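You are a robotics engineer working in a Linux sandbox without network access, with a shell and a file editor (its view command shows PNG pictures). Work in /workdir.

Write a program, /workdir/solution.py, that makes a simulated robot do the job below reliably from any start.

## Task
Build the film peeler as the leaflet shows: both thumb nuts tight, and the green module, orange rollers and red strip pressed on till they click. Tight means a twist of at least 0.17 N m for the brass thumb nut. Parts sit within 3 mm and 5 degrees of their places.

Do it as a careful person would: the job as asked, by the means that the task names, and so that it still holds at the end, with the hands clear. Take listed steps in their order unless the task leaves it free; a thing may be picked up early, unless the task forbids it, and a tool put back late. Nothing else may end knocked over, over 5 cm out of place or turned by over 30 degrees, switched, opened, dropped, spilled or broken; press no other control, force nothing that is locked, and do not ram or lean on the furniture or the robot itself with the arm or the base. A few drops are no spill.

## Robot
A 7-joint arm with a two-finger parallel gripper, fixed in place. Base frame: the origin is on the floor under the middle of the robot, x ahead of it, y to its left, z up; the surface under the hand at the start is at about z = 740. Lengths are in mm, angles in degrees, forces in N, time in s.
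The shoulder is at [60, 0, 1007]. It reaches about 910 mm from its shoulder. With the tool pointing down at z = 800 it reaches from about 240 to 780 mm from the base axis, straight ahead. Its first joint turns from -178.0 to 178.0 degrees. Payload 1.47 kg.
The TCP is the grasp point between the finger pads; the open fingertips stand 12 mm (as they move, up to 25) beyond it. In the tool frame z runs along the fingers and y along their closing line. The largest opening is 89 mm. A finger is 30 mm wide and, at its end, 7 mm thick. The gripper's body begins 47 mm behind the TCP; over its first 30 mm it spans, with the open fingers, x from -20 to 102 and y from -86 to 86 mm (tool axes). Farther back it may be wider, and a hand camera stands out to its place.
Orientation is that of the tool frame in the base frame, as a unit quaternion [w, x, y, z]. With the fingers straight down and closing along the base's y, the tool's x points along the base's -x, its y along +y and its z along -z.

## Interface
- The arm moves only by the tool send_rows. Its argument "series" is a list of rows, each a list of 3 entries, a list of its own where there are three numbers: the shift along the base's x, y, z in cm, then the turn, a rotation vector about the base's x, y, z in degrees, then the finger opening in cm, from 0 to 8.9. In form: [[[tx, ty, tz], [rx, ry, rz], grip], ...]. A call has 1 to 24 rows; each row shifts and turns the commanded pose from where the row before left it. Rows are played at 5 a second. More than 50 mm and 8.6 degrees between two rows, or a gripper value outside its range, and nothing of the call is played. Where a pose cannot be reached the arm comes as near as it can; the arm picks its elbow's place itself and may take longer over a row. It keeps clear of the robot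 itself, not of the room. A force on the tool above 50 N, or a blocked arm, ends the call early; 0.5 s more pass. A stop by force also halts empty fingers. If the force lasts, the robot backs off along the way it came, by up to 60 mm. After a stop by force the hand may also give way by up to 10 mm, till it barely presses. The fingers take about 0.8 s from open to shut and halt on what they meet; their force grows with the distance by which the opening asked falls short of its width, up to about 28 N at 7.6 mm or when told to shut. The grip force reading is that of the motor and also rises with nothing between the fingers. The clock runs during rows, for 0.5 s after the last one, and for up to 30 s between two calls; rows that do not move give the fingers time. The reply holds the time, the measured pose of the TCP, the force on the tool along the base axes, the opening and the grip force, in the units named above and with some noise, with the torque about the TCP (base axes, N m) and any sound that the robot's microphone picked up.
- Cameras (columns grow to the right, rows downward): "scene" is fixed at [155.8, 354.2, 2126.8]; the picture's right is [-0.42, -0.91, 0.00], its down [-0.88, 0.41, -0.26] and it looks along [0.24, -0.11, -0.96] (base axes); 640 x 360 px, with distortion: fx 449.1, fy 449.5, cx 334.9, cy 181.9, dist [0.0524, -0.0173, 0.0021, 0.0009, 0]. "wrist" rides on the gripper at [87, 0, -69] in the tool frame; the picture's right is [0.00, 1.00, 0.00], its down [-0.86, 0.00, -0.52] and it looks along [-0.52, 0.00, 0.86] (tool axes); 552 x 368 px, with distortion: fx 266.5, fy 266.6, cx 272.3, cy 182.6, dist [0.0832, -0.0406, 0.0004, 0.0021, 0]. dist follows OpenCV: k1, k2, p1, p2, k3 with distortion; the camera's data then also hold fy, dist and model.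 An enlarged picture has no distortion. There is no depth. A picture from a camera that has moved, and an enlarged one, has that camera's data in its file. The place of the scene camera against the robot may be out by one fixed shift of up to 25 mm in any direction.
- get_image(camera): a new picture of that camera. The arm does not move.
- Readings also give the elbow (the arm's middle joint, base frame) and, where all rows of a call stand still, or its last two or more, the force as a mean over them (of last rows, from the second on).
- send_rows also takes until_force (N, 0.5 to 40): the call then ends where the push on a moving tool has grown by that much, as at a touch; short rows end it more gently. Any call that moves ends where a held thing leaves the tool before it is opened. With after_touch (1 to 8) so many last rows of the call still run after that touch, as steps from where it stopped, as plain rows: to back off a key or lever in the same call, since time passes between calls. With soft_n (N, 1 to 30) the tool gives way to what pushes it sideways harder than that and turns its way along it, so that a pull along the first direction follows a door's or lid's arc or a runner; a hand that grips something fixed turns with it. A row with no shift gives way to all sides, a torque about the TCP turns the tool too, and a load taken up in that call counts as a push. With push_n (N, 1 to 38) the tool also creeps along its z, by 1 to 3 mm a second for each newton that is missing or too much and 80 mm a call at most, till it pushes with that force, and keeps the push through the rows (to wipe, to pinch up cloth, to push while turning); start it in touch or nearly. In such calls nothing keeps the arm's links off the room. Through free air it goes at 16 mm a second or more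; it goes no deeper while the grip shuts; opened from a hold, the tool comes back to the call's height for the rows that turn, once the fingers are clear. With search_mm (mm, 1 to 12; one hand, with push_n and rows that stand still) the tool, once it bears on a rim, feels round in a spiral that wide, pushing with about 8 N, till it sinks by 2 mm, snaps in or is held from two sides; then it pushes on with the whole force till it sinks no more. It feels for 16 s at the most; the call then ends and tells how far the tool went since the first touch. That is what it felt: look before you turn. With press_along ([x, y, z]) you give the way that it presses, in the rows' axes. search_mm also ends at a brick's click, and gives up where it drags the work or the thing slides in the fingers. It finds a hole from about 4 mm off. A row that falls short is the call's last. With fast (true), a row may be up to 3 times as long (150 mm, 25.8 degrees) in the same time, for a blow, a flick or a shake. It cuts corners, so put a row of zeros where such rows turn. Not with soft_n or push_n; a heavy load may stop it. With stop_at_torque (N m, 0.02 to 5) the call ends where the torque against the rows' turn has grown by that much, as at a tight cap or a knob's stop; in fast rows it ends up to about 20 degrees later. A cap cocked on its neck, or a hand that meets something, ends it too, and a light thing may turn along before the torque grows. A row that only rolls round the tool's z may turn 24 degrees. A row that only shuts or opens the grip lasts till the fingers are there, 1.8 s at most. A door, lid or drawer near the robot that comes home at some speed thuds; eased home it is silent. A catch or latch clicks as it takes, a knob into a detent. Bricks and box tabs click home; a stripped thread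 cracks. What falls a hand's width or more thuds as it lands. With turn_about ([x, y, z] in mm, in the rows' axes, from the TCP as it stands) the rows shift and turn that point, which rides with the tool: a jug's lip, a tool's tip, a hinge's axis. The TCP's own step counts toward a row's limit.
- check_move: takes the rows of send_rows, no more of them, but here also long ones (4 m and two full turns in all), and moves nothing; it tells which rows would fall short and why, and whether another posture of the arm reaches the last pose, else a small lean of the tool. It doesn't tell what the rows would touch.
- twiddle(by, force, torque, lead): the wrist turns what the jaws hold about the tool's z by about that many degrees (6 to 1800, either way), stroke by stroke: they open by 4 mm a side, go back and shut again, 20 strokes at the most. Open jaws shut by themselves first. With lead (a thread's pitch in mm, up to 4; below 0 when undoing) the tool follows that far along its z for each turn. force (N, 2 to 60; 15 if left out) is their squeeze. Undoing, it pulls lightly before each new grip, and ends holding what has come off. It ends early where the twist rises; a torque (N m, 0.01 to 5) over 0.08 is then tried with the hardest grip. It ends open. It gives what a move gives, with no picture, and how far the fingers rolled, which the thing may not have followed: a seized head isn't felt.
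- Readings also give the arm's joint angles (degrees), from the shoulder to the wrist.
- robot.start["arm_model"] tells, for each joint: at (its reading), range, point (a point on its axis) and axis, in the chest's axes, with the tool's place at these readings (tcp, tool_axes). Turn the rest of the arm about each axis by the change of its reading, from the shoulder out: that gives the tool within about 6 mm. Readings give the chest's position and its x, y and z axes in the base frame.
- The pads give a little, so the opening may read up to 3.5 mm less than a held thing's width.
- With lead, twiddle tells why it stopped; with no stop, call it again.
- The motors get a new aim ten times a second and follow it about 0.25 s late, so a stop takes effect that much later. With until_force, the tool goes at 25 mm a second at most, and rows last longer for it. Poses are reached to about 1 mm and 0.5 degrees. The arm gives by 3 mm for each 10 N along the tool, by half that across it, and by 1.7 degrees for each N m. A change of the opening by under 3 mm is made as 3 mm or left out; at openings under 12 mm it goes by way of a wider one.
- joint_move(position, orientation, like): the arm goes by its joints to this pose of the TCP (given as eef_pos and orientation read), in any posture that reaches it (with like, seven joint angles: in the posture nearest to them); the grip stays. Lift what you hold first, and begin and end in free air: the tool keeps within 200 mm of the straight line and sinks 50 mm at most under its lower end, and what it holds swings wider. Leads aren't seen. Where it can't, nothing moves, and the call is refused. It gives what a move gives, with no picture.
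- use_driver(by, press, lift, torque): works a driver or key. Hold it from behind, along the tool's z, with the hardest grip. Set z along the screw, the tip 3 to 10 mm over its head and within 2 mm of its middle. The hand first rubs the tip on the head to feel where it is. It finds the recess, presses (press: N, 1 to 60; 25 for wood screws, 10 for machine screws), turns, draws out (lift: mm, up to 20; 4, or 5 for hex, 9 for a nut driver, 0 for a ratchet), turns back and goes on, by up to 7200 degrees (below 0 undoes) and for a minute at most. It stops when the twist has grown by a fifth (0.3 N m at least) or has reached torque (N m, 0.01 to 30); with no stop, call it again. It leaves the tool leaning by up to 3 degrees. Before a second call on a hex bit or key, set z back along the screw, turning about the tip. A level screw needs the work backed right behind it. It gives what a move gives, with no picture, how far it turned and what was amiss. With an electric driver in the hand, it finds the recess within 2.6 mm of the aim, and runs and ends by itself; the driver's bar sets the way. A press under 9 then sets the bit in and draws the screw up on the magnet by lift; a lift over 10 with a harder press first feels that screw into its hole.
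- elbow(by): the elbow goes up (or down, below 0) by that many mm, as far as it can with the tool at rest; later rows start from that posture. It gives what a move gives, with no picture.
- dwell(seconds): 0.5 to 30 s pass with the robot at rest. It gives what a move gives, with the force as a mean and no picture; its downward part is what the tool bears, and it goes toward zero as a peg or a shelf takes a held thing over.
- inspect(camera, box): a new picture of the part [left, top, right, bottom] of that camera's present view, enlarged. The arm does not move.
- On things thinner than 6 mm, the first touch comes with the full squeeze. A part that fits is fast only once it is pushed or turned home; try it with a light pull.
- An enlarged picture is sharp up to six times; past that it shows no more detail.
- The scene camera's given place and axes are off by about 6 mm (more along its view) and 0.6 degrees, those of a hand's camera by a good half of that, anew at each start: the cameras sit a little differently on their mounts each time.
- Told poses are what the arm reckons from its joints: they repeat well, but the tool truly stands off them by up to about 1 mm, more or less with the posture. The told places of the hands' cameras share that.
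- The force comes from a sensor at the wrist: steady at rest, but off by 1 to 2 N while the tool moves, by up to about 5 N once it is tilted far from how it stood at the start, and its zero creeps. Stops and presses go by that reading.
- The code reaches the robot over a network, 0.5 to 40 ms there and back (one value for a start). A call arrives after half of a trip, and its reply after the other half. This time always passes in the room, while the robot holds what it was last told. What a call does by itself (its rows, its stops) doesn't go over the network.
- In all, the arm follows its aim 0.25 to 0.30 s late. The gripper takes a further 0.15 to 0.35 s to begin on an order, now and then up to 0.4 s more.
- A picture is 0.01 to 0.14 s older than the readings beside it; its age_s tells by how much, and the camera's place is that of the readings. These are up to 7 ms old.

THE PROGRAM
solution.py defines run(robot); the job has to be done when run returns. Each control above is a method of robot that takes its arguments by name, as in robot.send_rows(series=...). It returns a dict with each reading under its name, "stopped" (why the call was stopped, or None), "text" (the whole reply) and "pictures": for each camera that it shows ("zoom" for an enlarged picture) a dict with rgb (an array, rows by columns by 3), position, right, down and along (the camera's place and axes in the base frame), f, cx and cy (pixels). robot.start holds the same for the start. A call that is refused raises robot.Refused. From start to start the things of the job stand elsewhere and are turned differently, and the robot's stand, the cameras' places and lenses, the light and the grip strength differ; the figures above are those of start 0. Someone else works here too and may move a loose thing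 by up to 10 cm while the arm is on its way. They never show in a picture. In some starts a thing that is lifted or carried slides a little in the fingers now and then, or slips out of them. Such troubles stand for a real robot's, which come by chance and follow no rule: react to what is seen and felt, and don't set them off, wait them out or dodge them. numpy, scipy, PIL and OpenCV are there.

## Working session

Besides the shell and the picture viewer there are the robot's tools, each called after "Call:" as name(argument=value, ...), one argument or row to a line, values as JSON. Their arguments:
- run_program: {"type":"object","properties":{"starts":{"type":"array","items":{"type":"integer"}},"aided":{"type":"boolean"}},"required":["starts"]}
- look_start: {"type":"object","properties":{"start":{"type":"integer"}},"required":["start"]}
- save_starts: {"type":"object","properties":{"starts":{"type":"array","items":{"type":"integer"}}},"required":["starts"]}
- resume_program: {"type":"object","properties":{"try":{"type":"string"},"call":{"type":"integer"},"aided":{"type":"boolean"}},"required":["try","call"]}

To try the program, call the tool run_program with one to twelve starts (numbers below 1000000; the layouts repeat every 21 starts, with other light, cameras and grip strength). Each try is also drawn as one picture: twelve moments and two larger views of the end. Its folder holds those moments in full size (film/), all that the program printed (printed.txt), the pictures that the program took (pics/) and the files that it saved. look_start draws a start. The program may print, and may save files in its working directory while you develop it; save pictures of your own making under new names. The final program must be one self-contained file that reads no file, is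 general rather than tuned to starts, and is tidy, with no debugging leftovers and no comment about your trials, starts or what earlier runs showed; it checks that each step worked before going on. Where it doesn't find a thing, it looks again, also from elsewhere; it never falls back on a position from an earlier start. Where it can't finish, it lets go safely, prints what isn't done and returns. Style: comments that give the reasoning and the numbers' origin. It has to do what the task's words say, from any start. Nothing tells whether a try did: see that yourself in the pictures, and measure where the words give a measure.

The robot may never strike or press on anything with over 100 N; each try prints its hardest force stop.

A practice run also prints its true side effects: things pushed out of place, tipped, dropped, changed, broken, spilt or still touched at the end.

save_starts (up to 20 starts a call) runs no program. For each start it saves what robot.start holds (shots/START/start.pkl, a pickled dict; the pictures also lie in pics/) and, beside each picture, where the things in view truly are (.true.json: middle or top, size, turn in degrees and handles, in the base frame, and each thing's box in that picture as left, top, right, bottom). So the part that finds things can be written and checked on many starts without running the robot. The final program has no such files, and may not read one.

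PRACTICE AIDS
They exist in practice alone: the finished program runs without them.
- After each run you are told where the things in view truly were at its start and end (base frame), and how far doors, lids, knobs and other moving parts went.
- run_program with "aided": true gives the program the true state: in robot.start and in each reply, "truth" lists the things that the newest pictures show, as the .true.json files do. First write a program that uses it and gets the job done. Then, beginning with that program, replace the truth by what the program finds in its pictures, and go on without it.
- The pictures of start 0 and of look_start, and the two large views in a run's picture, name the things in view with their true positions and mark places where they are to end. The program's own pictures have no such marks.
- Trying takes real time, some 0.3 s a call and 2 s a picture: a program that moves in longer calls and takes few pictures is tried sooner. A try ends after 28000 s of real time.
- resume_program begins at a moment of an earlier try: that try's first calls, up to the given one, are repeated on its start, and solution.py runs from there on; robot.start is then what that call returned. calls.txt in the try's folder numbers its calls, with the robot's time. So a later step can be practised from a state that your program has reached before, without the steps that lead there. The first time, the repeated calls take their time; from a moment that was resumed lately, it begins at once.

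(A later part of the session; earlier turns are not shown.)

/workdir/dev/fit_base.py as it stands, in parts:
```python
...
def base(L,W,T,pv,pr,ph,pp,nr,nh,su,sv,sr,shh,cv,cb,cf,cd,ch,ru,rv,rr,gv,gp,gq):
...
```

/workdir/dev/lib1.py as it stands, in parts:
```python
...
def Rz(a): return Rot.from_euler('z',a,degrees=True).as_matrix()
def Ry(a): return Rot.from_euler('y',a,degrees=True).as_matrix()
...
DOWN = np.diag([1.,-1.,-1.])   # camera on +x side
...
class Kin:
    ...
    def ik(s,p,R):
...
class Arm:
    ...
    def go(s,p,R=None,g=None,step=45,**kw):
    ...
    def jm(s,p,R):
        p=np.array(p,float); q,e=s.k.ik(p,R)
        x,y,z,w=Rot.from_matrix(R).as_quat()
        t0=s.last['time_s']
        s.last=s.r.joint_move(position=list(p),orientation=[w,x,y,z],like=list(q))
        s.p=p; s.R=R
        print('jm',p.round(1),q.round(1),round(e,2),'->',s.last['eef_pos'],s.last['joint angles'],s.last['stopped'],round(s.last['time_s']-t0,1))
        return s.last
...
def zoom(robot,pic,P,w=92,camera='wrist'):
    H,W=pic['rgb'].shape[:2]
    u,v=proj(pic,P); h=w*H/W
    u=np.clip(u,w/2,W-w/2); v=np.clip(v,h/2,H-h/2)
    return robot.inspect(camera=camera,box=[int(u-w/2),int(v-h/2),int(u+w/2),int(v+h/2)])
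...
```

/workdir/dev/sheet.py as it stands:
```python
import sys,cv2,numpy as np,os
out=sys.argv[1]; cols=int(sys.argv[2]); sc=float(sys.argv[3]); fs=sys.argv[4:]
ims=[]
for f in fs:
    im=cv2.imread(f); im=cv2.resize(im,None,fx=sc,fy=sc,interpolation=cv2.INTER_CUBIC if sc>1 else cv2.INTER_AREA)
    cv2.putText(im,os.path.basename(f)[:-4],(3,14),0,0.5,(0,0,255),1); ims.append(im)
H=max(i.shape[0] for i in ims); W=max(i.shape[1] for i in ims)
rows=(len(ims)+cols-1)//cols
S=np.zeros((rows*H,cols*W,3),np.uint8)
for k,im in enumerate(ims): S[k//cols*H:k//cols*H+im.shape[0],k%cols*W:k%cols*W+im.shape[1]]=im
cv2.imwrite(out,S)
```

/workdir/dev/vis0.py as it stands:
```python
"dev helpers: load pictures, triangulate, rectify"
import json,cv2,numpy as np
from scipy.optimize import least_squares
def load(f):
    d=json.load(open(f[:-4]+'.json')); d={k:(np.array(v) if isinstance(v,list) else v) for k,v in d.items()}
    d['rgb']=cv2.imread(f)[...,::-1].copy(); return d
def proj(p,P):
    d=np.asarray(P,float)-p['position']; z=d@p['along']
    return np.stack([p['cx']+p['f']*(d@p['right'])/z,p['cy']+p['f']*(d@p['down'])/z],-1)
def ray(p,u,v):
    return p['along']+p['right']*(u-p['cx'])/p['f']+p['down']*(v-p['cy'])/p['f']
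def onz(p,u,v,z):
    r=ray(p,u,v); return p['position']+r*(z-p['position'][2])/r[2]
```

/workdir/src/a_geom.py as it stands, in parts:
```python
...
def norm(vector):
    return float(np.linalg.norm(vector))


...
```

Call:
run_program(
  starts=[0,3,4,10,11,12,16,17],
  aided=true,
)

```text
start 0: the program ran to its end; ended at 16 s after 14 calls; force stops 0; side effects: none; picture: runs/008_start0/film.png
truly, at the start (base frame, mm): servo frame middle [422.0, 535.0, 752.0], turned -129.0 degrees; clamp bar middle [629.0, 497.0, 744.0], turned -74.0 degrees; blue servo middle [720.0, 229.0, 757.0], turned -69.0 degrees; black pinch roller middle [707.0, 61.0, 750.0], turned 150.0 degrees; blue servo middle [712.0, -44.0, 757.0], turned 73.0 degrees; black pinch roller middle [539.0, 45.0, 750.0], turned -130.0 degrees; blue servo middle [346.0, 89.0, 757.0], turned 51.0 degrees; black pinch roller middle [380.0, 213.0, 750.0], turned 133.0 degrees; blue servo middle [668.0, -2.0, 757.0], turned -103.0 degrees; black pinch roller middle [703.0, 110.0, 750.0], turned -103.0 degrees; brass thumb nut middle [685.0, 345.0, 747.0], turned 33.0 degrees; brass thumb nut middle [726.0, 461.0, 747.0], turned 7.0 degrees; orange drive roller middle [697.0, -146.0, 750.0], turned -162.0 degrees; orange drive roller middle [620.0, 55.0, 750.0], turned -133.0 degrees; orange drive roller middle [495.0, -87.0, 750.0], turned 37.0 degrees; orange drive roller middle [307.0, -81.0, 750.0], turned -50.0 degrees
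truly, at the end (base frame, mm): servo frame middle [422.0, 535.0, 752.0], turned -129.0 degrees; clamp bar middle [629.0, 497.0, 744.0], turned -74.0 degrees; blue servo middle [720.0, 229.0, 757.0], turned -69.0 degrees; black pinch roller middle [707.0, 61.0, 750.0], turned 150.0 degrees; blue servo middle [712.0, -44.0, 757.0], turned 73.0 degrees; black pinch roller middle [539.0, 45.0, 750.0], turned -130.0 degrees; blue servo middle [346.0, 89.0, 757.0], turned 51.0 degrees; black pinch roller middle [380.0, 213.0, 750.0], turned 133.0 degrees; blue servo middle [668.0, -2.0, 757.0], turned -103.0 degrees; black pinch roller middle [703.0, 110.0, 750.0], turned -103.0 degrees; brass thumb nut middle [685.0, 345.0, 747.0], turned 33.0 degrees; brass thumb nut middle [726.0, 461.0, 747.0], turned 7.0 degrees; orange drive roller middle [697.0, -146.0, 750.0], turned -162.0 degrees; orange drive roller middle [620.0, 55.0, 750.0], turned -133.0 degrees; orange drive roller middle [495.0, -87.0, 750.0], turned 37.0 degrees; orange drive roller middle [307.0, -81.0, 750.0], turned -50.0 degrees
[]

start 3: the program ran to its end; ended at 16 s after 14 calls; force stops 0; side effects: none; picture: runs/008_start3/film.png
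truly, at the start (base frame, mm): servo frame middle [492.0, 389.0, 752.0], turned -90.0 degrees; clamp bar middle [657.0, 457.0, 744.0], turned -88.0 degrees; blue servo middle [582.0, 329.0, 757.0], turned -95.0 degrees; black pinch roller middle [714.0, -124.0, 750.0], turned 154.0 degrees; blue servo middle [641.0, -38.0, 757.0], turned -143.0 degrees; black pinch roller middle [694.0, -11.0, 750.0], turned 131.0 degrees; blue servo middle [579.0, -70.0, 757.0], turned 39.0 degrees; black pinch roller middle [630.0, -197.0, 750.0], turned -155.0 degrees; blue servo middle [788.0, -122.0, 757.0], turned 3.0 degrees; black pinch roller middle [482.0, -248.0, 750.0], turned 24.0 degrees; brass thumb nut middle [706.0, 552.0, 747.0], turned -81.0 degrees; brass thumb nut middle [702.0, 493.0, 747.0], turned 165.0 degrees; orange drive roller middle [450.0, 92.0, 750.0], turned 178.0 degrees; orange drive roller middle [513.0, 32.0, 750.0], turned 38.0 degrees; orange drive roller middle [361.0, -39.0, 750.0], turned 39.0 degrees; orange drive roller middle [631.0, -122.0, 750.0], turned -41.0 degrees
truly, at the end (base frame, mm): servo frame middle [492.0, 389.0, 752.0], turned -90.0 degrees; clamp bar middle [657.0, 457.0, 744.0], turned -88.0 degrees; blue servo middle [582.0, 329.0, 757.0], turned -95.0 degrees; black pinch roller middle [714.0, -124.0, 750.0], turned 154.0 degrees; blue servo middle [641.0, -38.0, 757.0], turned -143.0 degrees; black pinch roller middle [694.0, -11.0, 750.0], turned 131.0 degrees; blue servo middle [579.0, -70.0, 757.0], turned 39.0 degrees; black pinch roller middle [630.0, -197.0, 750.0], turned -155.0 degrees; blue servo middle [788.0, -122.0, 757.0], turned 3.0 degrees; black pinch roller middle [482.0, -248.0, 750.0],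 turned 24.0 degrees; brass thumb nut middle [706.0, 552.0, 747.0], turned -81.0 degrees; brass thumb nut middle [702.0, 493.0, 747.0], turned 165.0 degrees; orange drive roller middle [450.0, 92.0, 750.0], turned 178.0 degrees; orange drive roller middle [513.0, 32.0, 750.0], turned 38.0 degrees; orange drive roller middle [361.0, -39.0, 750.0], turned 39.0 degrees; orange drive roller middle [631.0, -122.0, 750.0], turned -41.0 degrees
[]

start 4: the program ran to its end; ended at 16 s after 14 calls; force stops 0; side effects: none; picture: runs/008_start4/film.png
truly, at the start (base frame, mm): servo frame middle [507.0, 416.0, 752.0], turned 82.0 degrees; clamp bar middle [772.0, 468.0, 744.0], turned -25.0 degrees; blue servo middle [583.0, -178.0, 757.0], turned -109.0 degrees; black pinch roller middle [428.0, -161.0, 750.0], turned 94.0 degrees; blue servo middle [607.0, 10.0, 757.0], turned -78.0 degrees; black pinch roller middle [776.0, -187.0, 750.0], turned 16.0 degrees; blue servo middle [469.0, 7.0, 757.0], turned 179.0 degrees; black pinch roller middle [479.0, 104.0, 750.0], turned 173.0 degrees; blue servo middle [698.0, -123.0, 757.0], turned -149.0 degrees; black pinch roller middle [691.0, -181.0, 750.0], turned 28.0 degrees; brass thumb nut middle [622.0, 576.0, 747.0], turned 80.0 degrees; brass thumb nut middle [470.0, 209.0, 747.0], turned 109.0 degrees; orange drive roller middle [698.0, 16.0, 750.0], turned 159.0 degrees; orange drive roller middle [581.0, -103.0, 750.0], turned -101.0 degrees; orange drive roller middle [886.0, -86.0, 750.0], turned 180.0 degrees; orange drive roller middle [769.0, -80.0, 750.0], turned -163.0 degrees
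truly, at the end (base frame, mm): servo frame middle [507.0, 416.0, 752.0], turned 82.0 degrees; clamp bar middle [772.0, 468.0, 744.0], turned -25.0 degrees; blue servo middle [583.0, -178.0, 757.0], turned -109.0 degrees; black pinch roller middle [428.0, -161.0, 750.0], turned 94.0 degrees; blue servo middle [607.0, 10.0, 757.0], turned -78.0 degrees; black pinch roller middle [776.0, -187.0, 750.0], turned 16.0 degrees; blue servo middle [469.0, 7.0, 757.0], turned 179.0 degrees; black pinch roller middle [479.0, 104.0, 750.0], turned 173.0 degrees; blue servo middle [698.0, -123.0, 757.0], turned -149.0 degrees; black pinch roller middle [691.0, -181.0, 750.0], turned 28.0 degrees; brass thumb nut middle [622.0, 576.0, 747.0], turned 80.0 degrees; brass thumb nut middle [470.0, 209.0, 747.0], turned 109.0 degrees; orange drive roller middle [698.0, 16.0, 750.0], turned 159.0 degrees; orange drive roller middle [581.0, -103.0, 750.0], turned -101.0 degrees; orange drive roller middle [886.0, -86.0, 750.0], turned 180.0 degrees; orange drive roller middle [769.0, -80.0, 750.0], turned -163.0 degrees
[]

start 10: the program ran to its end; ended at 16 s after 14 calls; force stops 0; side effects: none; picture: runs/008_start10/film.png
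truly, at the start (base frame, mm): servo frame middle [694.0, 281.0, 752.0], turned -60.0 degrees; clamp bar middle [559.0, 106.0, 744.0], turned -108.0 degrees; blue servo middle [566.0, -367.0, 757.0], turned 29.0 degrees; black pinch roller middle [634.0, 26.0, 750.0], turned 25.0 degrees; blue servo middle [413.0, -418.0, 757.0], turned 84.0 degrees; black pinch roller middle [646.0, -202.0, 750.0], turned 73.0 degrees; blue servo middle [366.0, -311.0, 757.0], turned -111.0 degrees; black pinch roller middle [709.0, -504.0, 750.0], turned 142.0 degrees; blue servo middle [596.0, -464.0, 757.0], turned 137.0 degrees; black pinch roller middle [410.0, -519.0, 750.0], turned -75.0 degrees; brass thumb nut middle [667.0, 143.0, 747.0], turned -23.0 degrees; brass thumb nut middle [488.0, 286.0, 747.0], turned 133.0 degrees; orange drive roller middle [554.0, -267.0, 750.0], turned -22.0 degrees; orange drive roller middle [511.0, -463.0, 750.0], turned 123.0 degrees; orange drive roller middle [655.0, -421.0, 750.0], turned -129.0 degrees; orange drive roller middle [433.0, -350.0, 750.0], turned -158.0 degrees
truly, at the end (base frame, mm): servo frame middle [694.0, 281.0, 752.0], turned -60.0 degrees; clamp bar middle [559.0, 106.0, 744.0], turned -108.0 degrees; blue servo middle [566.0, -367.0, 757.0], turned 29.0 degrees; black pinch roller middle [634.0, 26.0, 750.0], turned 25.0 degrees; blue servo middle [413.0, -418.0, 757.0], turned 84.0 degrees; black pinch roller middle [646.0, -202.0, 750.0], turned 73.0 degrees; blue servo middle [366.0, -311.0, 757.0], turned -111.0 degrees; black pinch roller middle [709.0, -504.0, 750.0], turned 142.0 degrees; blue servo middle [596.0, -464.0, 757.0], turned 137.0 degrees; black pinch roller middle [410.0, -519.0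, 750.0], turned -75.0 degrees; brass thumb nut middle [667.0, 143.0, 747.0], turned -23.0 degrees; brass thumb nut middle [488.0, 286.0, 747.0], turned 133.0 degrees; orange drive roller middle [554.0, -267.0, 750.0], turned -22.0 degrees; orange drive roller middle [655.0, -421.0, 750.0], turned -129.0 degrees; orange drive roller middle [433.0, -350.0, 750.0], turned -158.0 degrees; red keeper strip middle [397.0, -106.0, 745.0], turned -101.0 degrees
[]

start 11: the program ran to its end; ended at 15 s after 14 calls; force stops 0; side effects: none; picture: runs/008_start11/film.png
truly, at the start (base frame, mm): servo frame middle [783.0, 344.0, 752.0], turned -173.0 degrees; clamp bar middle [458.0, 208.0, 744.0], turned -20.0 degrees; blue servo middle [380.0, -282.0, 757.0], turned -71.0 degrees; black pinch roller middle [396.0, -71.0, 750.0], turned -2.0 degrees; blue servo middle [475.0, -214.0, 757.0], turned 75.0 degrees; black pinch roller middle [591.0, -257.0, 750.0], turned 99.0 degrees; blue servo middle [642.0, -275.0, 757.0], turned 178.0 degrees; black pinch roller middle [381.0, -348.0, 750.0], turned 3.0 degrees; blue servo middle [566.0, -425.0, 757.0], turned -13.0 degrees; black pinch roller middle [462.0, -267.0, 750.0], turned -78.0 degrees; brass thumb nut middle [610.0, 252.0, 747.0], turned -95.0 degrees; brass thumb nut middle [704.0, 100.0, 747.0], turned -51.0 degrees; orange drive roller middle [838.0, -286.0, 750.0], turned -6.0 degrees; orange drive roller middle [636.0, -203.0, 750.0], turned 109.0 degrees; orange drive roller middle [703.0, -192.0, 750.0], turned 111.0 degrees; orange drive roller middle [554.0, -191.0, 750.0], turned -137.0 degrees
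truly, at the end (base frame, mm): servo frame middle [783.0, 344.0, 752.0], turned -173.0 degrees; clamp bar middle [458.0, 208.0, 744.0], turned -20.0 degrees; blue servo middle [380.0, -282.0, 757.0], turned -71.0 degrees; black pinch roller middle [396.0, -71.0, 750.0], turned -2.0 degrees; blue servo middle [475.0, -214.0, 757.0], turned 75.0 degrees; black pinch roller middle [591.0, -257.0, 750.0], turned 99.0 degrees; blue servo middle [642.0, -275.0, 757.0], turned 178.0 degrees; black pinch roller middle [381.0, -348.0, 750.0], turned 3.0 degrees; blue servo middle [566.0, -425.0, 757.0], turned -13.0 degrees; black pinch roller middle [462.0, -267.0, 750.0], turned -78.0 degrees; brass thumb nut middle [610.0, 252.0, 747.0], turned -95.0 degrees; brass thumb nut middle [704.0, 100.0, 747.0], turned -51.0 degrees; orange drive roller middle [838.0, -286.0, 750.0], turned -6.0 degrees; orange drive roller middle [636.0, -203.0, 750.0], turned 109.0 degrees; orange drive roller middle [703.0, -192.0, 750.0], turned 111.0 degrees; orange drive roller middle [554.0, -191.0, 750.0], turned -137.0 degrees
[]

start 12: the program ran to its end; ended at 17 s after 14 calls; force stops 0; side effects: none; picture: runs/008_start12/film.png
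truly, at the start (base frame, mm): servo frame middle [482.0, 319.0, 752.0], turned -9.0 degrees; clamp bar middle [750.0, 389.0, 744.0], turned -3.0 degrees; blue servo middle [804.0, -354.0, 757.0], turned 147.0 degrees; black pinch roller middle [432.0, 59.0, 750.0], turned -19.0 degrees; blue servo middle [750.0, -12.0, 757.0], turned -132.0 degrees; black pinch roller middle [586.0, -155.0, 750.0], turned -142.0 degrees; blue servo middle [440.0, -49.0, 757.0], turned 141.0 degrees; black pinch roller middle [776.0, -269.0, 750.0], turned -21.0 degrees; blue servo middle [675.0, -203.0, 757.0], turned -97.0 degrees; black pinch roller middle [577.0, -229.0, 750.0], turned -77.0 degrees; brass thumb nut middle [735.0, 38.0, 747.0], turned -174.0 degrees; brass thumb nut middle [832.0, 287.0, 747.0], turned 39.0 degrees; orange drive roller middle [501.0, 35.0, 750.0], turned 39.0 degrees; orange drive roller middle [358.0, -268.0, 750.0], turned 96.0 degrees; orange drive roller middle [476.0, -274.0, 750.0], turned -156.0 degrees; orange drive roller middle [654.0, -346.0, 750.0], turned 85.0 degrees
truly, at the end (base frame, mm): servo frame middle [482.0, 319.0, 752.0], turned -9.0 degrees; clamp bar middle [750.0, 389.0, 744.0], turned -3.0 degrees; blue servo middle [804.0, -354.0, 757.0], turned 147.0 degrees; black pinch roller middle [432.0, 59.0, 750.0], turned -19.0 degrees; blue servo middle [750.0, -12.0, 757.0], turned -132.0 degrees; black pinch roller middle [586.0, -155.0, 750.0], turned -142.0 degrees; blue servo middle [440.0, -49.0, 757.0], turned 141.0 degrees; black pinch roller middle [776.0, -269.0, 750.0], turned -21.0 degrees; blue servo middle [675.0, -203.0, 757.0], turned -97.0 degrees; black pinch roller middle [577.0, -229.0, 750.0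], turned -77.0 degrees; brass thumb nut middle [735.0, 38.0, 747.0], turned -174.0 degrees; brass thumb nut middle [832.0, 287.0, 747.0], turned 39.0 degrees; orange drive roller middle [501.0, 35.0, 750.0], turned 39.0 degrees; orange drive roller middle [358.0, -268.0, 750.0], turned 96.0 degrees; orange drive roller middle [476.0, -274.0, 750.0], turned -156.0 degrees; orange drive roller middle [654.0, -346.0, 750.0], turned 85.0 degrees
[]

start 16: the program ran to its end; ended at 14 s after 14 calls; force stops 1, the hardest at 50 N; side effects: none; picture: runs/008_start16/film.png
truly, at the start (base frame, mm): servo frame middle [735.0, 118.0, 752.0], turned 69.0 degrees; clamp bar middle [620.0, 195.0, 744.0], turned 86.0 degrees; blue servo middle [334.0, -378.0, 757.0], turned -178.0 degrees; black pinch roller middle [437.0, -416.0, 750.0], turned 18.0 degrees; blue servo middle [612.0, -384.0, 757.0], turned 138.0 degrees; black pinch roller middle [316.0, -448.0, 750.0], turned 135.0 degrees; blue servo middle [675.0, -386.0, 757.0], turned -136.0 degrees; black pinch roller middle [433.0, -303.0, 750.0], turned -21.0 degrees; blue servo middle [514.0, -510.0, 757.0], turned -104.0 degrees; black pinch roller middle [528.0, -391.0, 750.0], turned -134.0 degrees; brass thumb nut middle [360.0, 77.0, 747.0], turned 63.0 degrees; brass thumb nut middle [442.0, -65.0, 747.0], turned 68.0 degrees; orange drive roller middle [397.0, -546.0, 750.0], turned 56.0 degrees; orange drive roller middle [685.0, -208.0, 750.0], turned -128.0 degrees; orange drive roller middle [563.0, -474.0, 750.0], turned -86.0 degrees; orange drive roller middle [665.0, -467.0, 750.0], turned 170.0 degrees
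truly, at the end (base frame, mm): servo frame middle [735.0, 118.0, 752.0], turned 69.0 degrees; clamp bar middle [620.0, 195.0, 744.0], turned 86.0 degrees; blue servo middle [334.0, -378.0, 757.0], turned -178.0 degrees; black pinch roller middle [437.0, -416.0, 750.0], turned 18.0 degrees; blue servo middle [612.0, -384.0, 757.0], turned 138.0 degrees; black pinch roller middle [316.0, -448.0, 750.0], turned 135.0 degrees; blue servo middle [675.0, -386.0, 757.0], turned -136.0 degrees; black pinch roller middle [433.0, -303.0, 750.0], turned -21.0 degrees; black pinch roller middle [528.0, -391.0, 750.0], turned -134.0 degrees; brass thumb nut middle [360.0, 77.0, 747.0], turned 63.0 degrees; brass thumb nut middle [442.0, -65.0, 747.0], turned 68.0 degrees; orange drive roller middle [397.0, -546.0, 750.0], turned 56.0 degrees; orange drive roller middle [685.0, -208.0, 750.0], turned -128.0 degrees; orange drive roller middle [563.0, -474.0, 750.0], turned -86.0 degrees; orange drive roller middle [665.0, -467.0, 750.0], turned 170.0 degrees; red keeper strip middle [398.0, -179.0, 745.0], turned -99.0 degrees
[]

start 17: the program ran to its end; ended at 14 s after 14 calls; force stops 0; side effects: none; picture: runs/008_start17/film.png
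truly, at the start (base frame, mm): servo frame middle [579.0, 572.0, 752.0], turned 82.0 degrees; clamp bar middle [685.0, 431.0, 744.0], turned 91.0 degrees; blue servo middle [760.0, 191.0, 757.0], turned -163.0 degrees; black pinch roller middle [601.0, -12.0, 750.0], turned 168.0 degrees; blue servo middle [668.0, -9.0, 757.0], turned 47.0 degrees; black pinch roller middle [745.0, -71.0, 750.0], turned -33.0 degrees; blue servo middle [606.0, -75.0, 757.0], turned -84.0 degrees; black pinch roller middle [496.0, -38.0, 750.0], turned 21.0 degrees; blue servo middle [354.0, 163.0, 757.0], turned -165.0 degrees; black pinch roller middle [648.0, -126.0, 750.0], turned 174.0 degrees; brass thumb nut middle [674.0, 612.0, 747.0], turned -116.0 degrees; brass thumb nut middle [483.0, 437.0, 747.0], turned -7.0 degrees; orange drive roller middle [679.0, 43.0, 750.0], turned 70.0 degrees; orange drive roller middle [739.0, 78.0, 750.0], turned -90.0 degrees; orange drive roller middle [759.0, 24.0, 750.0], turned 21.0 degrees; orange drive roller middle [582.0, 57.0, 750.0], turned -79.0 degrees
truly, at the end (base frame, mm): servo frame middle [579.0, 572.0, 752.0], turned 82.0 degrees; clamp bar middle [685.0, 431.0, 744.0], turned 91.0 degrees; blue servo middle [760.0, 191.0, 757.0], turned -163.0 degrees; black pinch roller middle [601.0, -12.0, 750.0], turned 168.0 degrees; blue servo middle [668.0, -9.0, 757.0], turned 47.0 degrees; black pinch roller middle [745.0, -71.0, 750.0], turned -33.0 degrees; blue servo middle [606.0, -75.0, 757.0], turned -84.0 degrees; black pinch roller middle [496.0, -38.0, 750.0], turned 21.0 degrees; blue servo middle [354.0, 163.0, 757.0], turned -165.0 degrees; black pinch roller middle [648.0, -126.0, 750.0], turned 174.0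 degrees; brass thumb nut middle [674.0, 612.0, 747.0], turned -116.0 degrees; brass thumb nut middle [483.0, 437.0, 747.0], turned -7.0 degrees; orange drive roller middle [679.0, 43.0, 750.0], turned 70.0 degrees; orange drive roller middle [739.0, 78.0, 750.0], turned -90.0 degrees; orange drive roller middle [759.0, 24.0, 750.0], turned 21.0 degrees; orange drive roller middle [582.0, 57.0, 750.0], turned -79.0 degrees
[]
```

```bash
cd /workdir; cat runs/008_start16/calls.txt | tr '\n' ';'; python3 dev/sheet.py pics/s.png 4 0.85 runs/008_start16/pics/*wrist.png  runs/008_start10/pics/*wrist.png; for f in runs/008_start16/pics/*wrist.json; do cut -c1-45 $f; echo; done
```

```text
1 3.2 s joint_move;2 3.3 s get_image;3 4.6 s joint_move;4 4.6 s get_image;5 6.9 s joint_move;6 7.0 s get_image;7 8.7 s joint_move;8 8.7 s get_image;9 10.2 s joint_move;10 10.3 s get_image;11 11.9 s joint_move;12 11.9 s get_image;13 14.3 s joint_move;14 14.4 s get_image;{"position": [253.5, -356.4, 1117.2], "right"

{"position": [521.6, -413.9, 1138.3], "right"

{"position": [662.2, -149.0, 1138.8], "right"

{"position": [661.5, 150.4, 1138.3], "right":

{"position": [554.5, 373.0, 1138.3], "right":

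{"position": [469.2, 378.8, 1140.6], "right":

{"position": [620.2, -2.1, 1138.8], "right": 

{"position": [457.0, -395.6, 1138.6], "right"
```

View /workdir/pics/s.png

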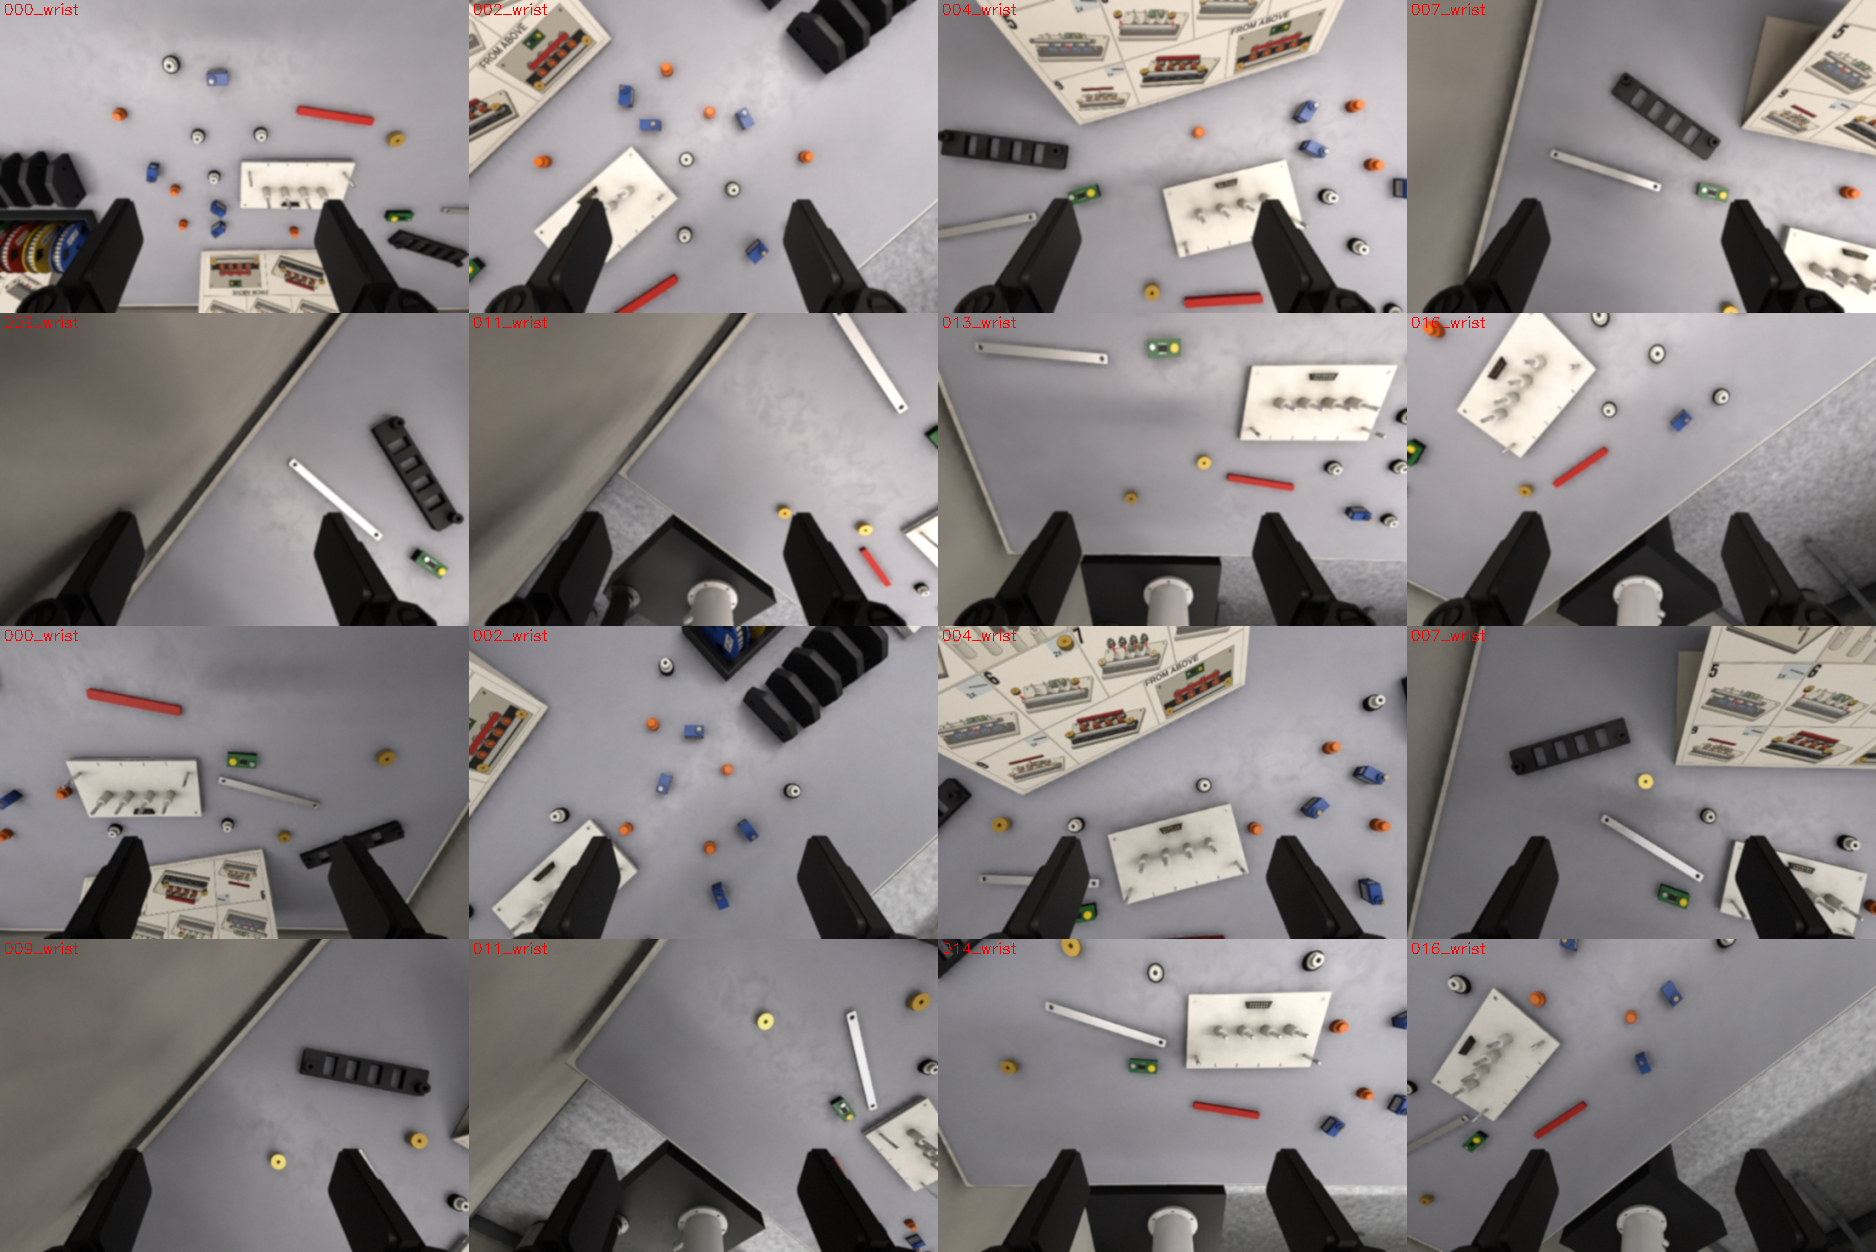

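```bash
cd /workdir
cat > dev/col.py <<'EOF'
import sys,glob,json,cv2,numpy as np
sys.path.insert(0,'/workdir/dev')
from vis0 import load
from scipy import ndimage as ni
np.set_printoptions(precision=2,suppress=True,linewidth=200)
def proj(p,P):
    d=np.asarray(P,float)-p['position']; z=d@p['along']; x=d@p['right']/z; y=d@p['down']/z; k=p['dist']; r2=x*x+y*y; s=1+k[0]*r2+k[1]*r2*r2
    return p['cx']+p['f']*x*s,p['cy']+p['f']*y*s
for s in [0,3,4,10,11,12,16,17]:
    T=json.load(open(f'runs/008_start{s}/truth.json')); out={}; tabs=[]
    for f in sorted(glob.glob(f'runs/008_start{s}/pics/*wrist.png'))[1:]:
        p=load(f); L=np.log(cv2.GaussianBlur(p['rgb'].astype(np.float32),(0,0),.8)+8)
        F=np.stack([L[...,0]-L[...,1],L[...,2]-L[...,1],L.mean(2)],-1)
        tb=[]; vals=[]
        for t in T:
            u,v=proj(p,t['centre'])
            if 30<u<520 and 30<v<225:
                u,v=int(u),int(v); bg=np.median(F[v-28:v+29,u-28:u+29].reshape(-1,3),0); tb.append(bg)
                c=np.array(t['centre'],float); c[2]=t['foot_top_z'][1]-(8 if 'servo' in t['name'] else 2)
                if 'nut' in t['name']: c[0]+=7
                u,v=proj(p,c); vals.append((t['name'][:8],F[int(round(v)),int(round(u))]-bg))
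        if tb: tabs.append(np.median(tb,0))
        for k,v in vals: out.setdefault(k,[]).append(v)
        if f.endswith('004_wrist.png'): noise=(p['rgb'][...,1].astype(float)-cv2.medianBlur(p['rgb'][...,1].copy(),5)); noise=np.percentile(np.abs(noise),68)
    print(s,'table',np.array(tabs).min(0),np.array(tabs).max(0),noise)
    if s in(0,11,16,17):
      for k,v in out.items(): print('    ',k,np.percentile(v,10,0),np.percentile(v,90,0))
ims=[]
for s,k in [(0,3),(4,1),(11,2),(12,3),(16,4),(17,5)]:
    f=sorted(glob.glob(f'runs/008_start{s}/pics/*wrist.png'))[k]; p=load(f); L=np.log(cv2.GaussianBlur(p['rgb'].astype(np.float32),(0,0),.8)+8)
    c=L[...,2]-.5*(L[...,0]+L[...,1]); c-=np.percentile(c,70)
    ims.append(np.hstack([p['rgb'][...,::-1],cv2.applyColorMap(np.clip(128+c*600,0,255).astype(np.uint8),cv2.COLORMAP_JET)]))
cv2.imwrite('pics/s.png',cv2.resize(np.vstack([np.hstack(ims[i:i+2]) for i in(0,2,4)]),None,fx=.85,fy=.85))
EOF
python3 dev/col.py
```

```text
Traceback (most recent call last):
  File "/workdir/dev/col.py", line 25, in <module>
    print(s,'table',np.array(tabs).min(0),np.array(tabs).max(0),noise)
                                                                ^^^^^
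NameError: name 'noise' is not defined
```

View /workdir/pics/s.png

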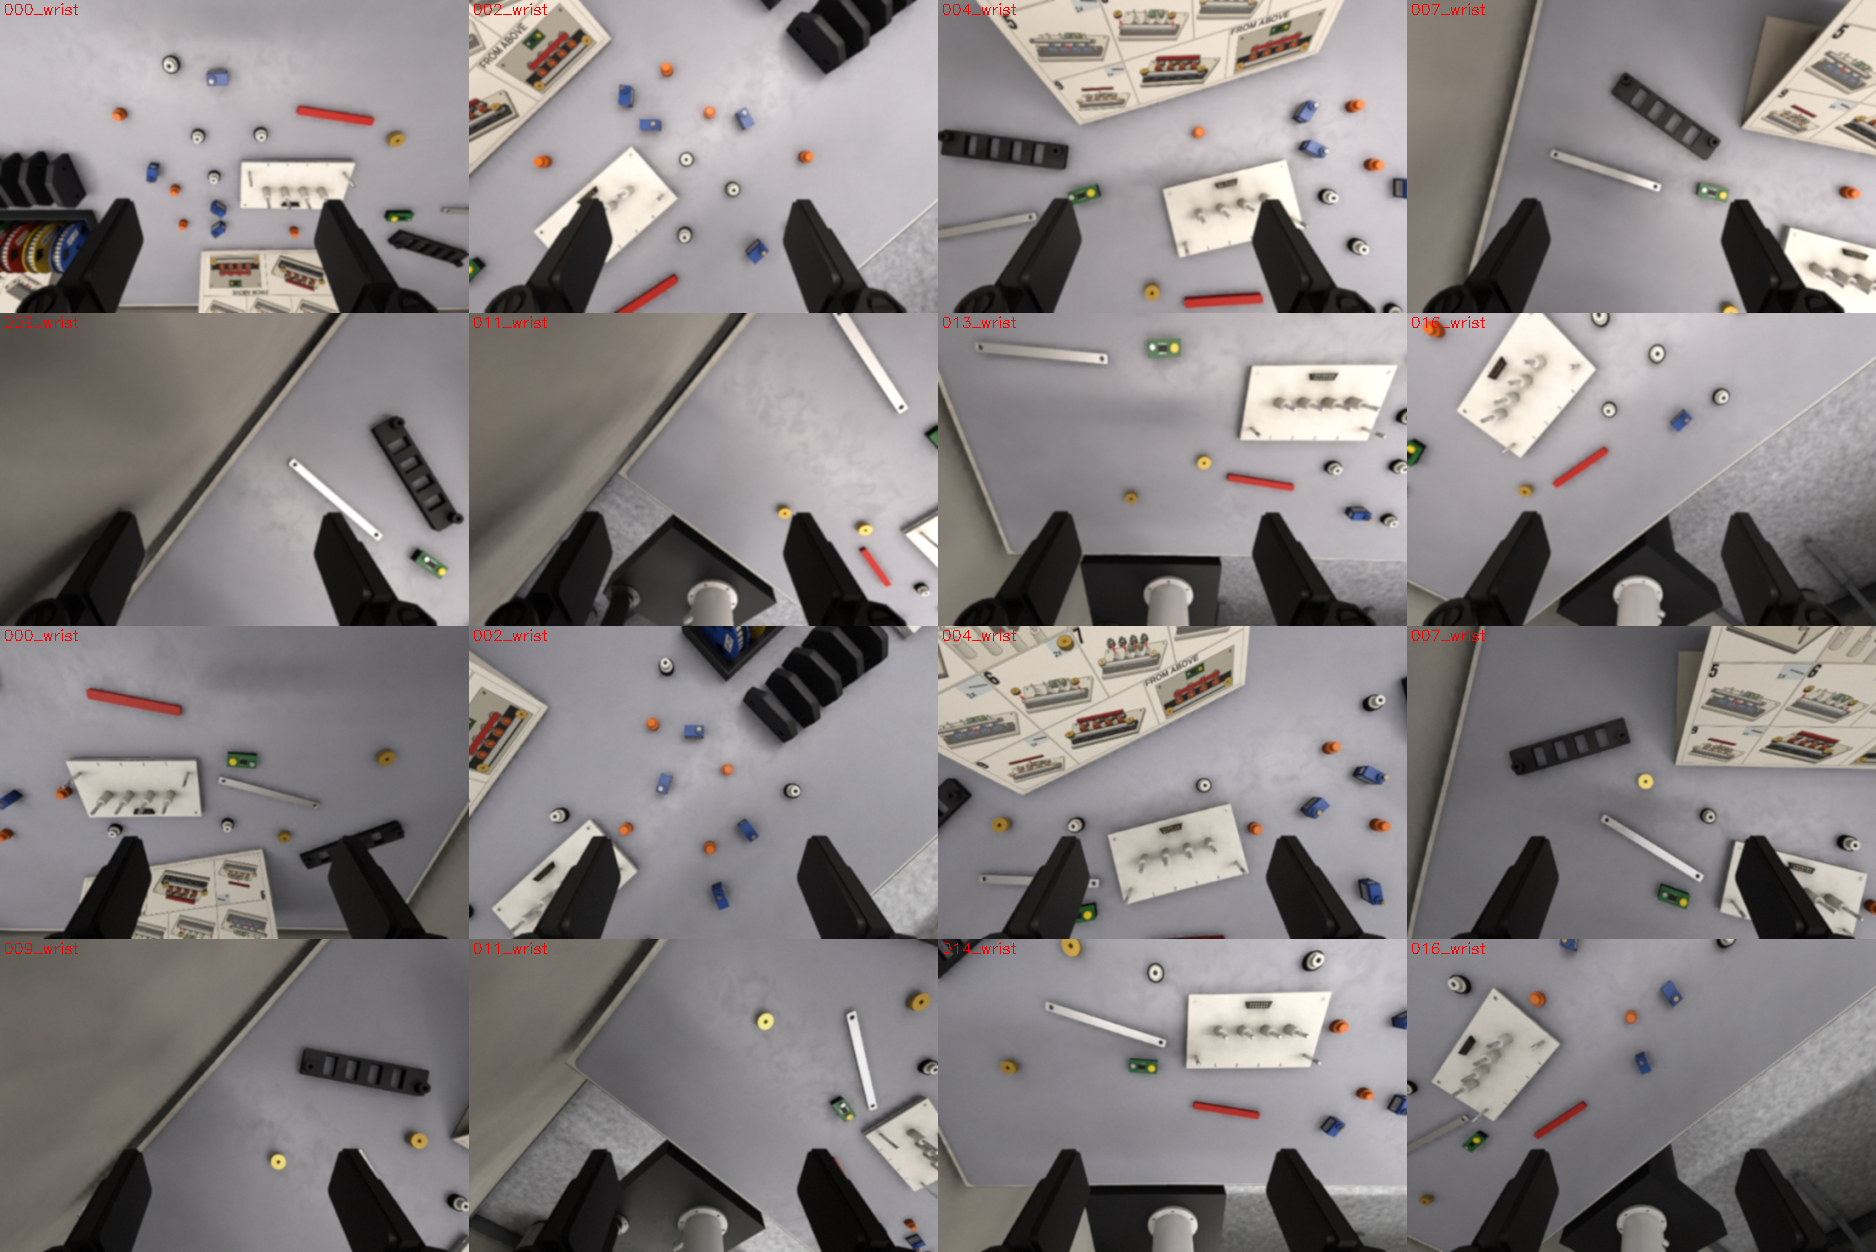

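```bash
cd /workdir && sed -i "s/if f.endswith('004_wrist.png'): noise/noise/" dev/col.py && python3 dev/col.py
```

```text
0 table [-0.    0.03  5.03] [0.   0.04 5.3 ] 1.0
     servo fr [-0.   -0.05 -0.37] [ 0.01 -0.    0.46]
     orange d [ 0.39 -0.76 -0.37] [ 0.55 -0.35 -0.18]
     black pi [ 0.   -0.09 -0.06] [ 0.02 -0.04  0.24]
     blue ser [-0.28  0.26 -0.56] [-0.12  0.43 -0.28]
     brass th [ 0.19 -0.83 -0.41] [ 0.22 -0.71 -0.15]
     red keep [ 1.01 -0.16 -0.48] [ 1.17 -0.12 -0.44]
     clamp ba [ 0.01 -0.05  0.29] [ 0.01 -0.05  0.29]
3 table [0.01 0.06 5.02] [0.02 0.06 5.27] 1.0
4 table [-0.05  0.04  4.71] [-0.04  0.05  5.18] 3.0
10 table [0.01 0.02 4.22] [0.02 0.03 5.17] 1.0
11 table [ 0.08 -0.03  4.69] [ 0.09 -0.02  5.4 ] 1.0
     black pi [-0.06 -0.09 -0.59] [ 0.01 -0.01  0.01]
     blue ser [-0.34  0.05 -0.75] [-0.05  0.49 -0.24]
     orange d [ 0.32 -1.09 -0.5 ] [ 0.54 -0.5  -0.28]
     brass th [-0.06 -0.83 -0.56] [ 0.22 -0.56  0.06]
     servo fr [ 0.   -0.05 -0.49] [ 0.01 -0.04 -0.21]
     clamp ba [-0.08 -0.05  0.11] [-0.    0.02  0.21]
12 table [0.   0.02 4.72] [0.01 0.04 5.1 ] 1.0
16 table [0.03 0.   4.65] [0.04 0.02 5.33] 1.0
     black pi [ 0.   -0.08 -0.38] [ 0.01 -0.06 -0.03]
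     blue ser [-0.34  0.26 -0.68] [-0.11  0.48 -0.35]
     orange d [ 0.42 -0.83 -0.36] [ 0.57 -0.51 -0.25]
     servo fr [-0.   -0.05 -0.62] [ 0.01 -0.04 -0.17]
     clamp ba [-0.02 -0.06  0.18] [ 0.01 -0.02  0.4 ]
     brass th [ 0.17 -0.84 -0.39] [ 0.21 -0.72 -0.06]
     red keep [ 1.03 -0.14 -0.65] [ 1.12 -0.14 -0.6 ]
17 table [-0.01  0.01  5.  ] [-0.    0.03  5.19] 2.0
     servo fr [-0.   -0.03 -0.47] [ 0.02  0.   -0.05]
     blue ser [-0.38  0.14 -0.72] [-0.08  0.49 -0.06]
     black pi [ 0.01 -0.07  0.17] [ 0.01 -0.06  0.29]
     orange d [ 0.48 -0.87 -0.4 ] [ 0.6  -0.46 -0.21]
     clamp ba [ 0.01 -0.05  0.1 ] [ 0.01 -0.04  0.26]
     brass th [ 0.16 -0.72  0.18] [ 0.16 -0.72  0.18]
```

View /workdir/pics/s.png

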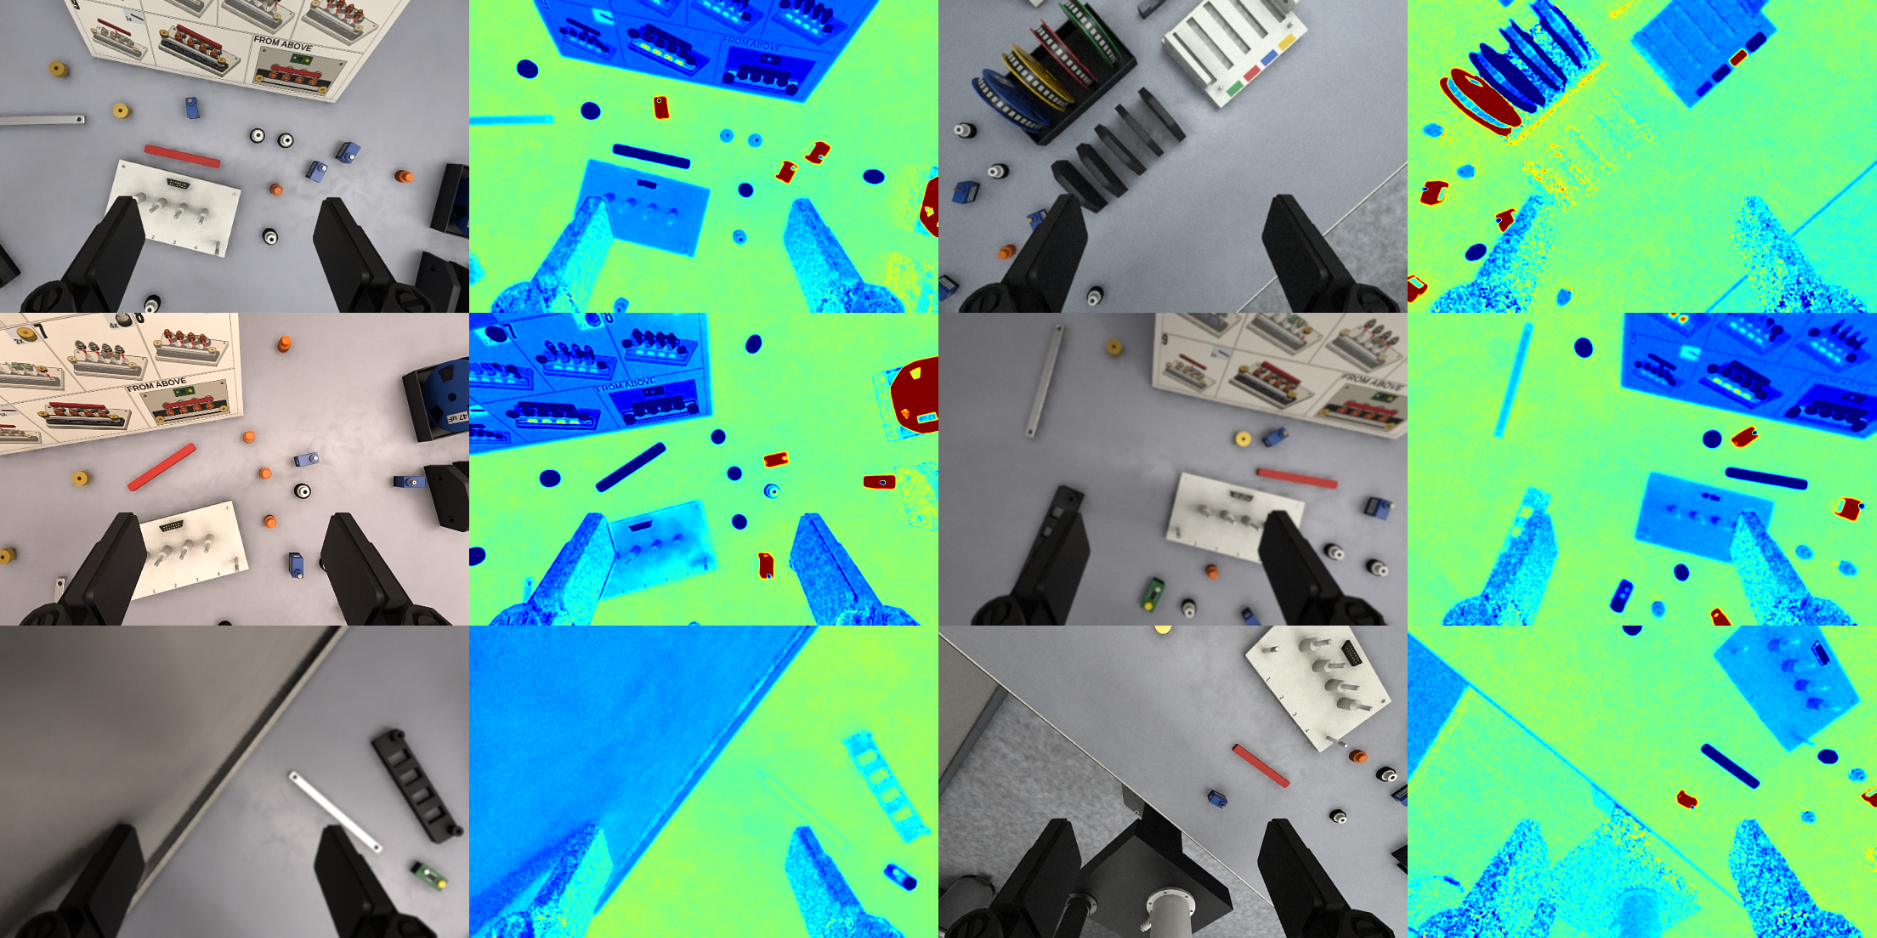

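```bash
cd /workdir
cat dev/lib1.py > solution.py; cat >> solution.py <<'EOF'
def run(robot):
    a=Arm(robot); sc=robot.start['pictures']['scene']; C=sc['position']
    P=np.array([450,0,1050.]); d=P-C; d/=np.linalg.norm(d)
    y=d; z=np.array([0,0,-1.]); z-=y*(z@y); z/=np.linalg.norm(z); x=np.cross(y,z)
    R1=np.c_[-x,-y,z] if x[0]<0 else np.c_[x,y,z]
    out=[]
    for R,gs in((R1,(89,25)),(R1@Rz(90),(89,45,25,0))):
        a.jm(P,R)
        for g in gs:
            a.go(a.p,g=g); a.go(a.p); a.last=robot.dwell(seconds=.5)
            r=zoom(robot,sc,P-R[:,2]*90,330 if g==89 else 200,'scene') if g==89 else zoom(robot,sc,P-R[:,2]*25,200,'scene')
            out.append((a.last['eef_pos'],a.last['orientation'],a.last['finger_gap']))
    json.dump(out,open('poses.json','w'))
    a.go(a.p,g=30)
    a.jm([450,200,900],DOWN); robot.dwell(seconds=.5)
    def cam():
        p=robot.get_image(camera='wrist')['pictures']['wrist']; return p['position']
    c0=cam()
    for k in range(5):
        r=a.go(a.p+[.2,0,0]); print(r['eef_pos'],r['time_s'],(cam()-c0).round(2),robot.dwell(seconds=.5)['eef_pos'],r['force'])
    for rr,t in((780,25),(820,35),(850,45),(865,52),(875,54)):
        az=0; a.go([60+500,-60,900],Ry(-t)@DOWN); 
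        r=a.go([60+rr-20,-60,830],Ry(-t)@DOWN); print(rr,t,r['eef_pos'],r['joint angles'],r['stopped'])
        print(robot.check_move(series=[[[0,0,-5.5],[0,0,0],3.0]])['text'][:300])
        break
EOF
python3 - <<'EOF'
s=open('/workdir/solution.py').read()
i=s.index("    for rr,t in((780")
s=s[:i]+'''    az=42; u=np.array([np.cos(np.radians(az)),np.sin(np.radians(az)),0])
    a.jm(np.array([60,0,900])+u*600,Rz(az)@DOWN)
    for rr,t in((720,0),(780,22),(820,35),(850,47),(862,53),(870,56)):
        r=a.go(np.array([60,0,830])+u*rr,Rz(az)@Ry(-t)@DOWN); print(rr,t,(r['eef_pos']-a.p).round(1),r['joint angles'],r['stopped'],r['time_s'],a.k.ik(a.p,a.R)[0].round(1))
        print('   ',robot.check_move(series=[[[0,0,-6.5],[0,0,0],3.0]])['text'][:250].replace('\\n',' | '))
'''
open('/workdir/solution.py','w').write(s)
EOF
```

```text
(no output)
```

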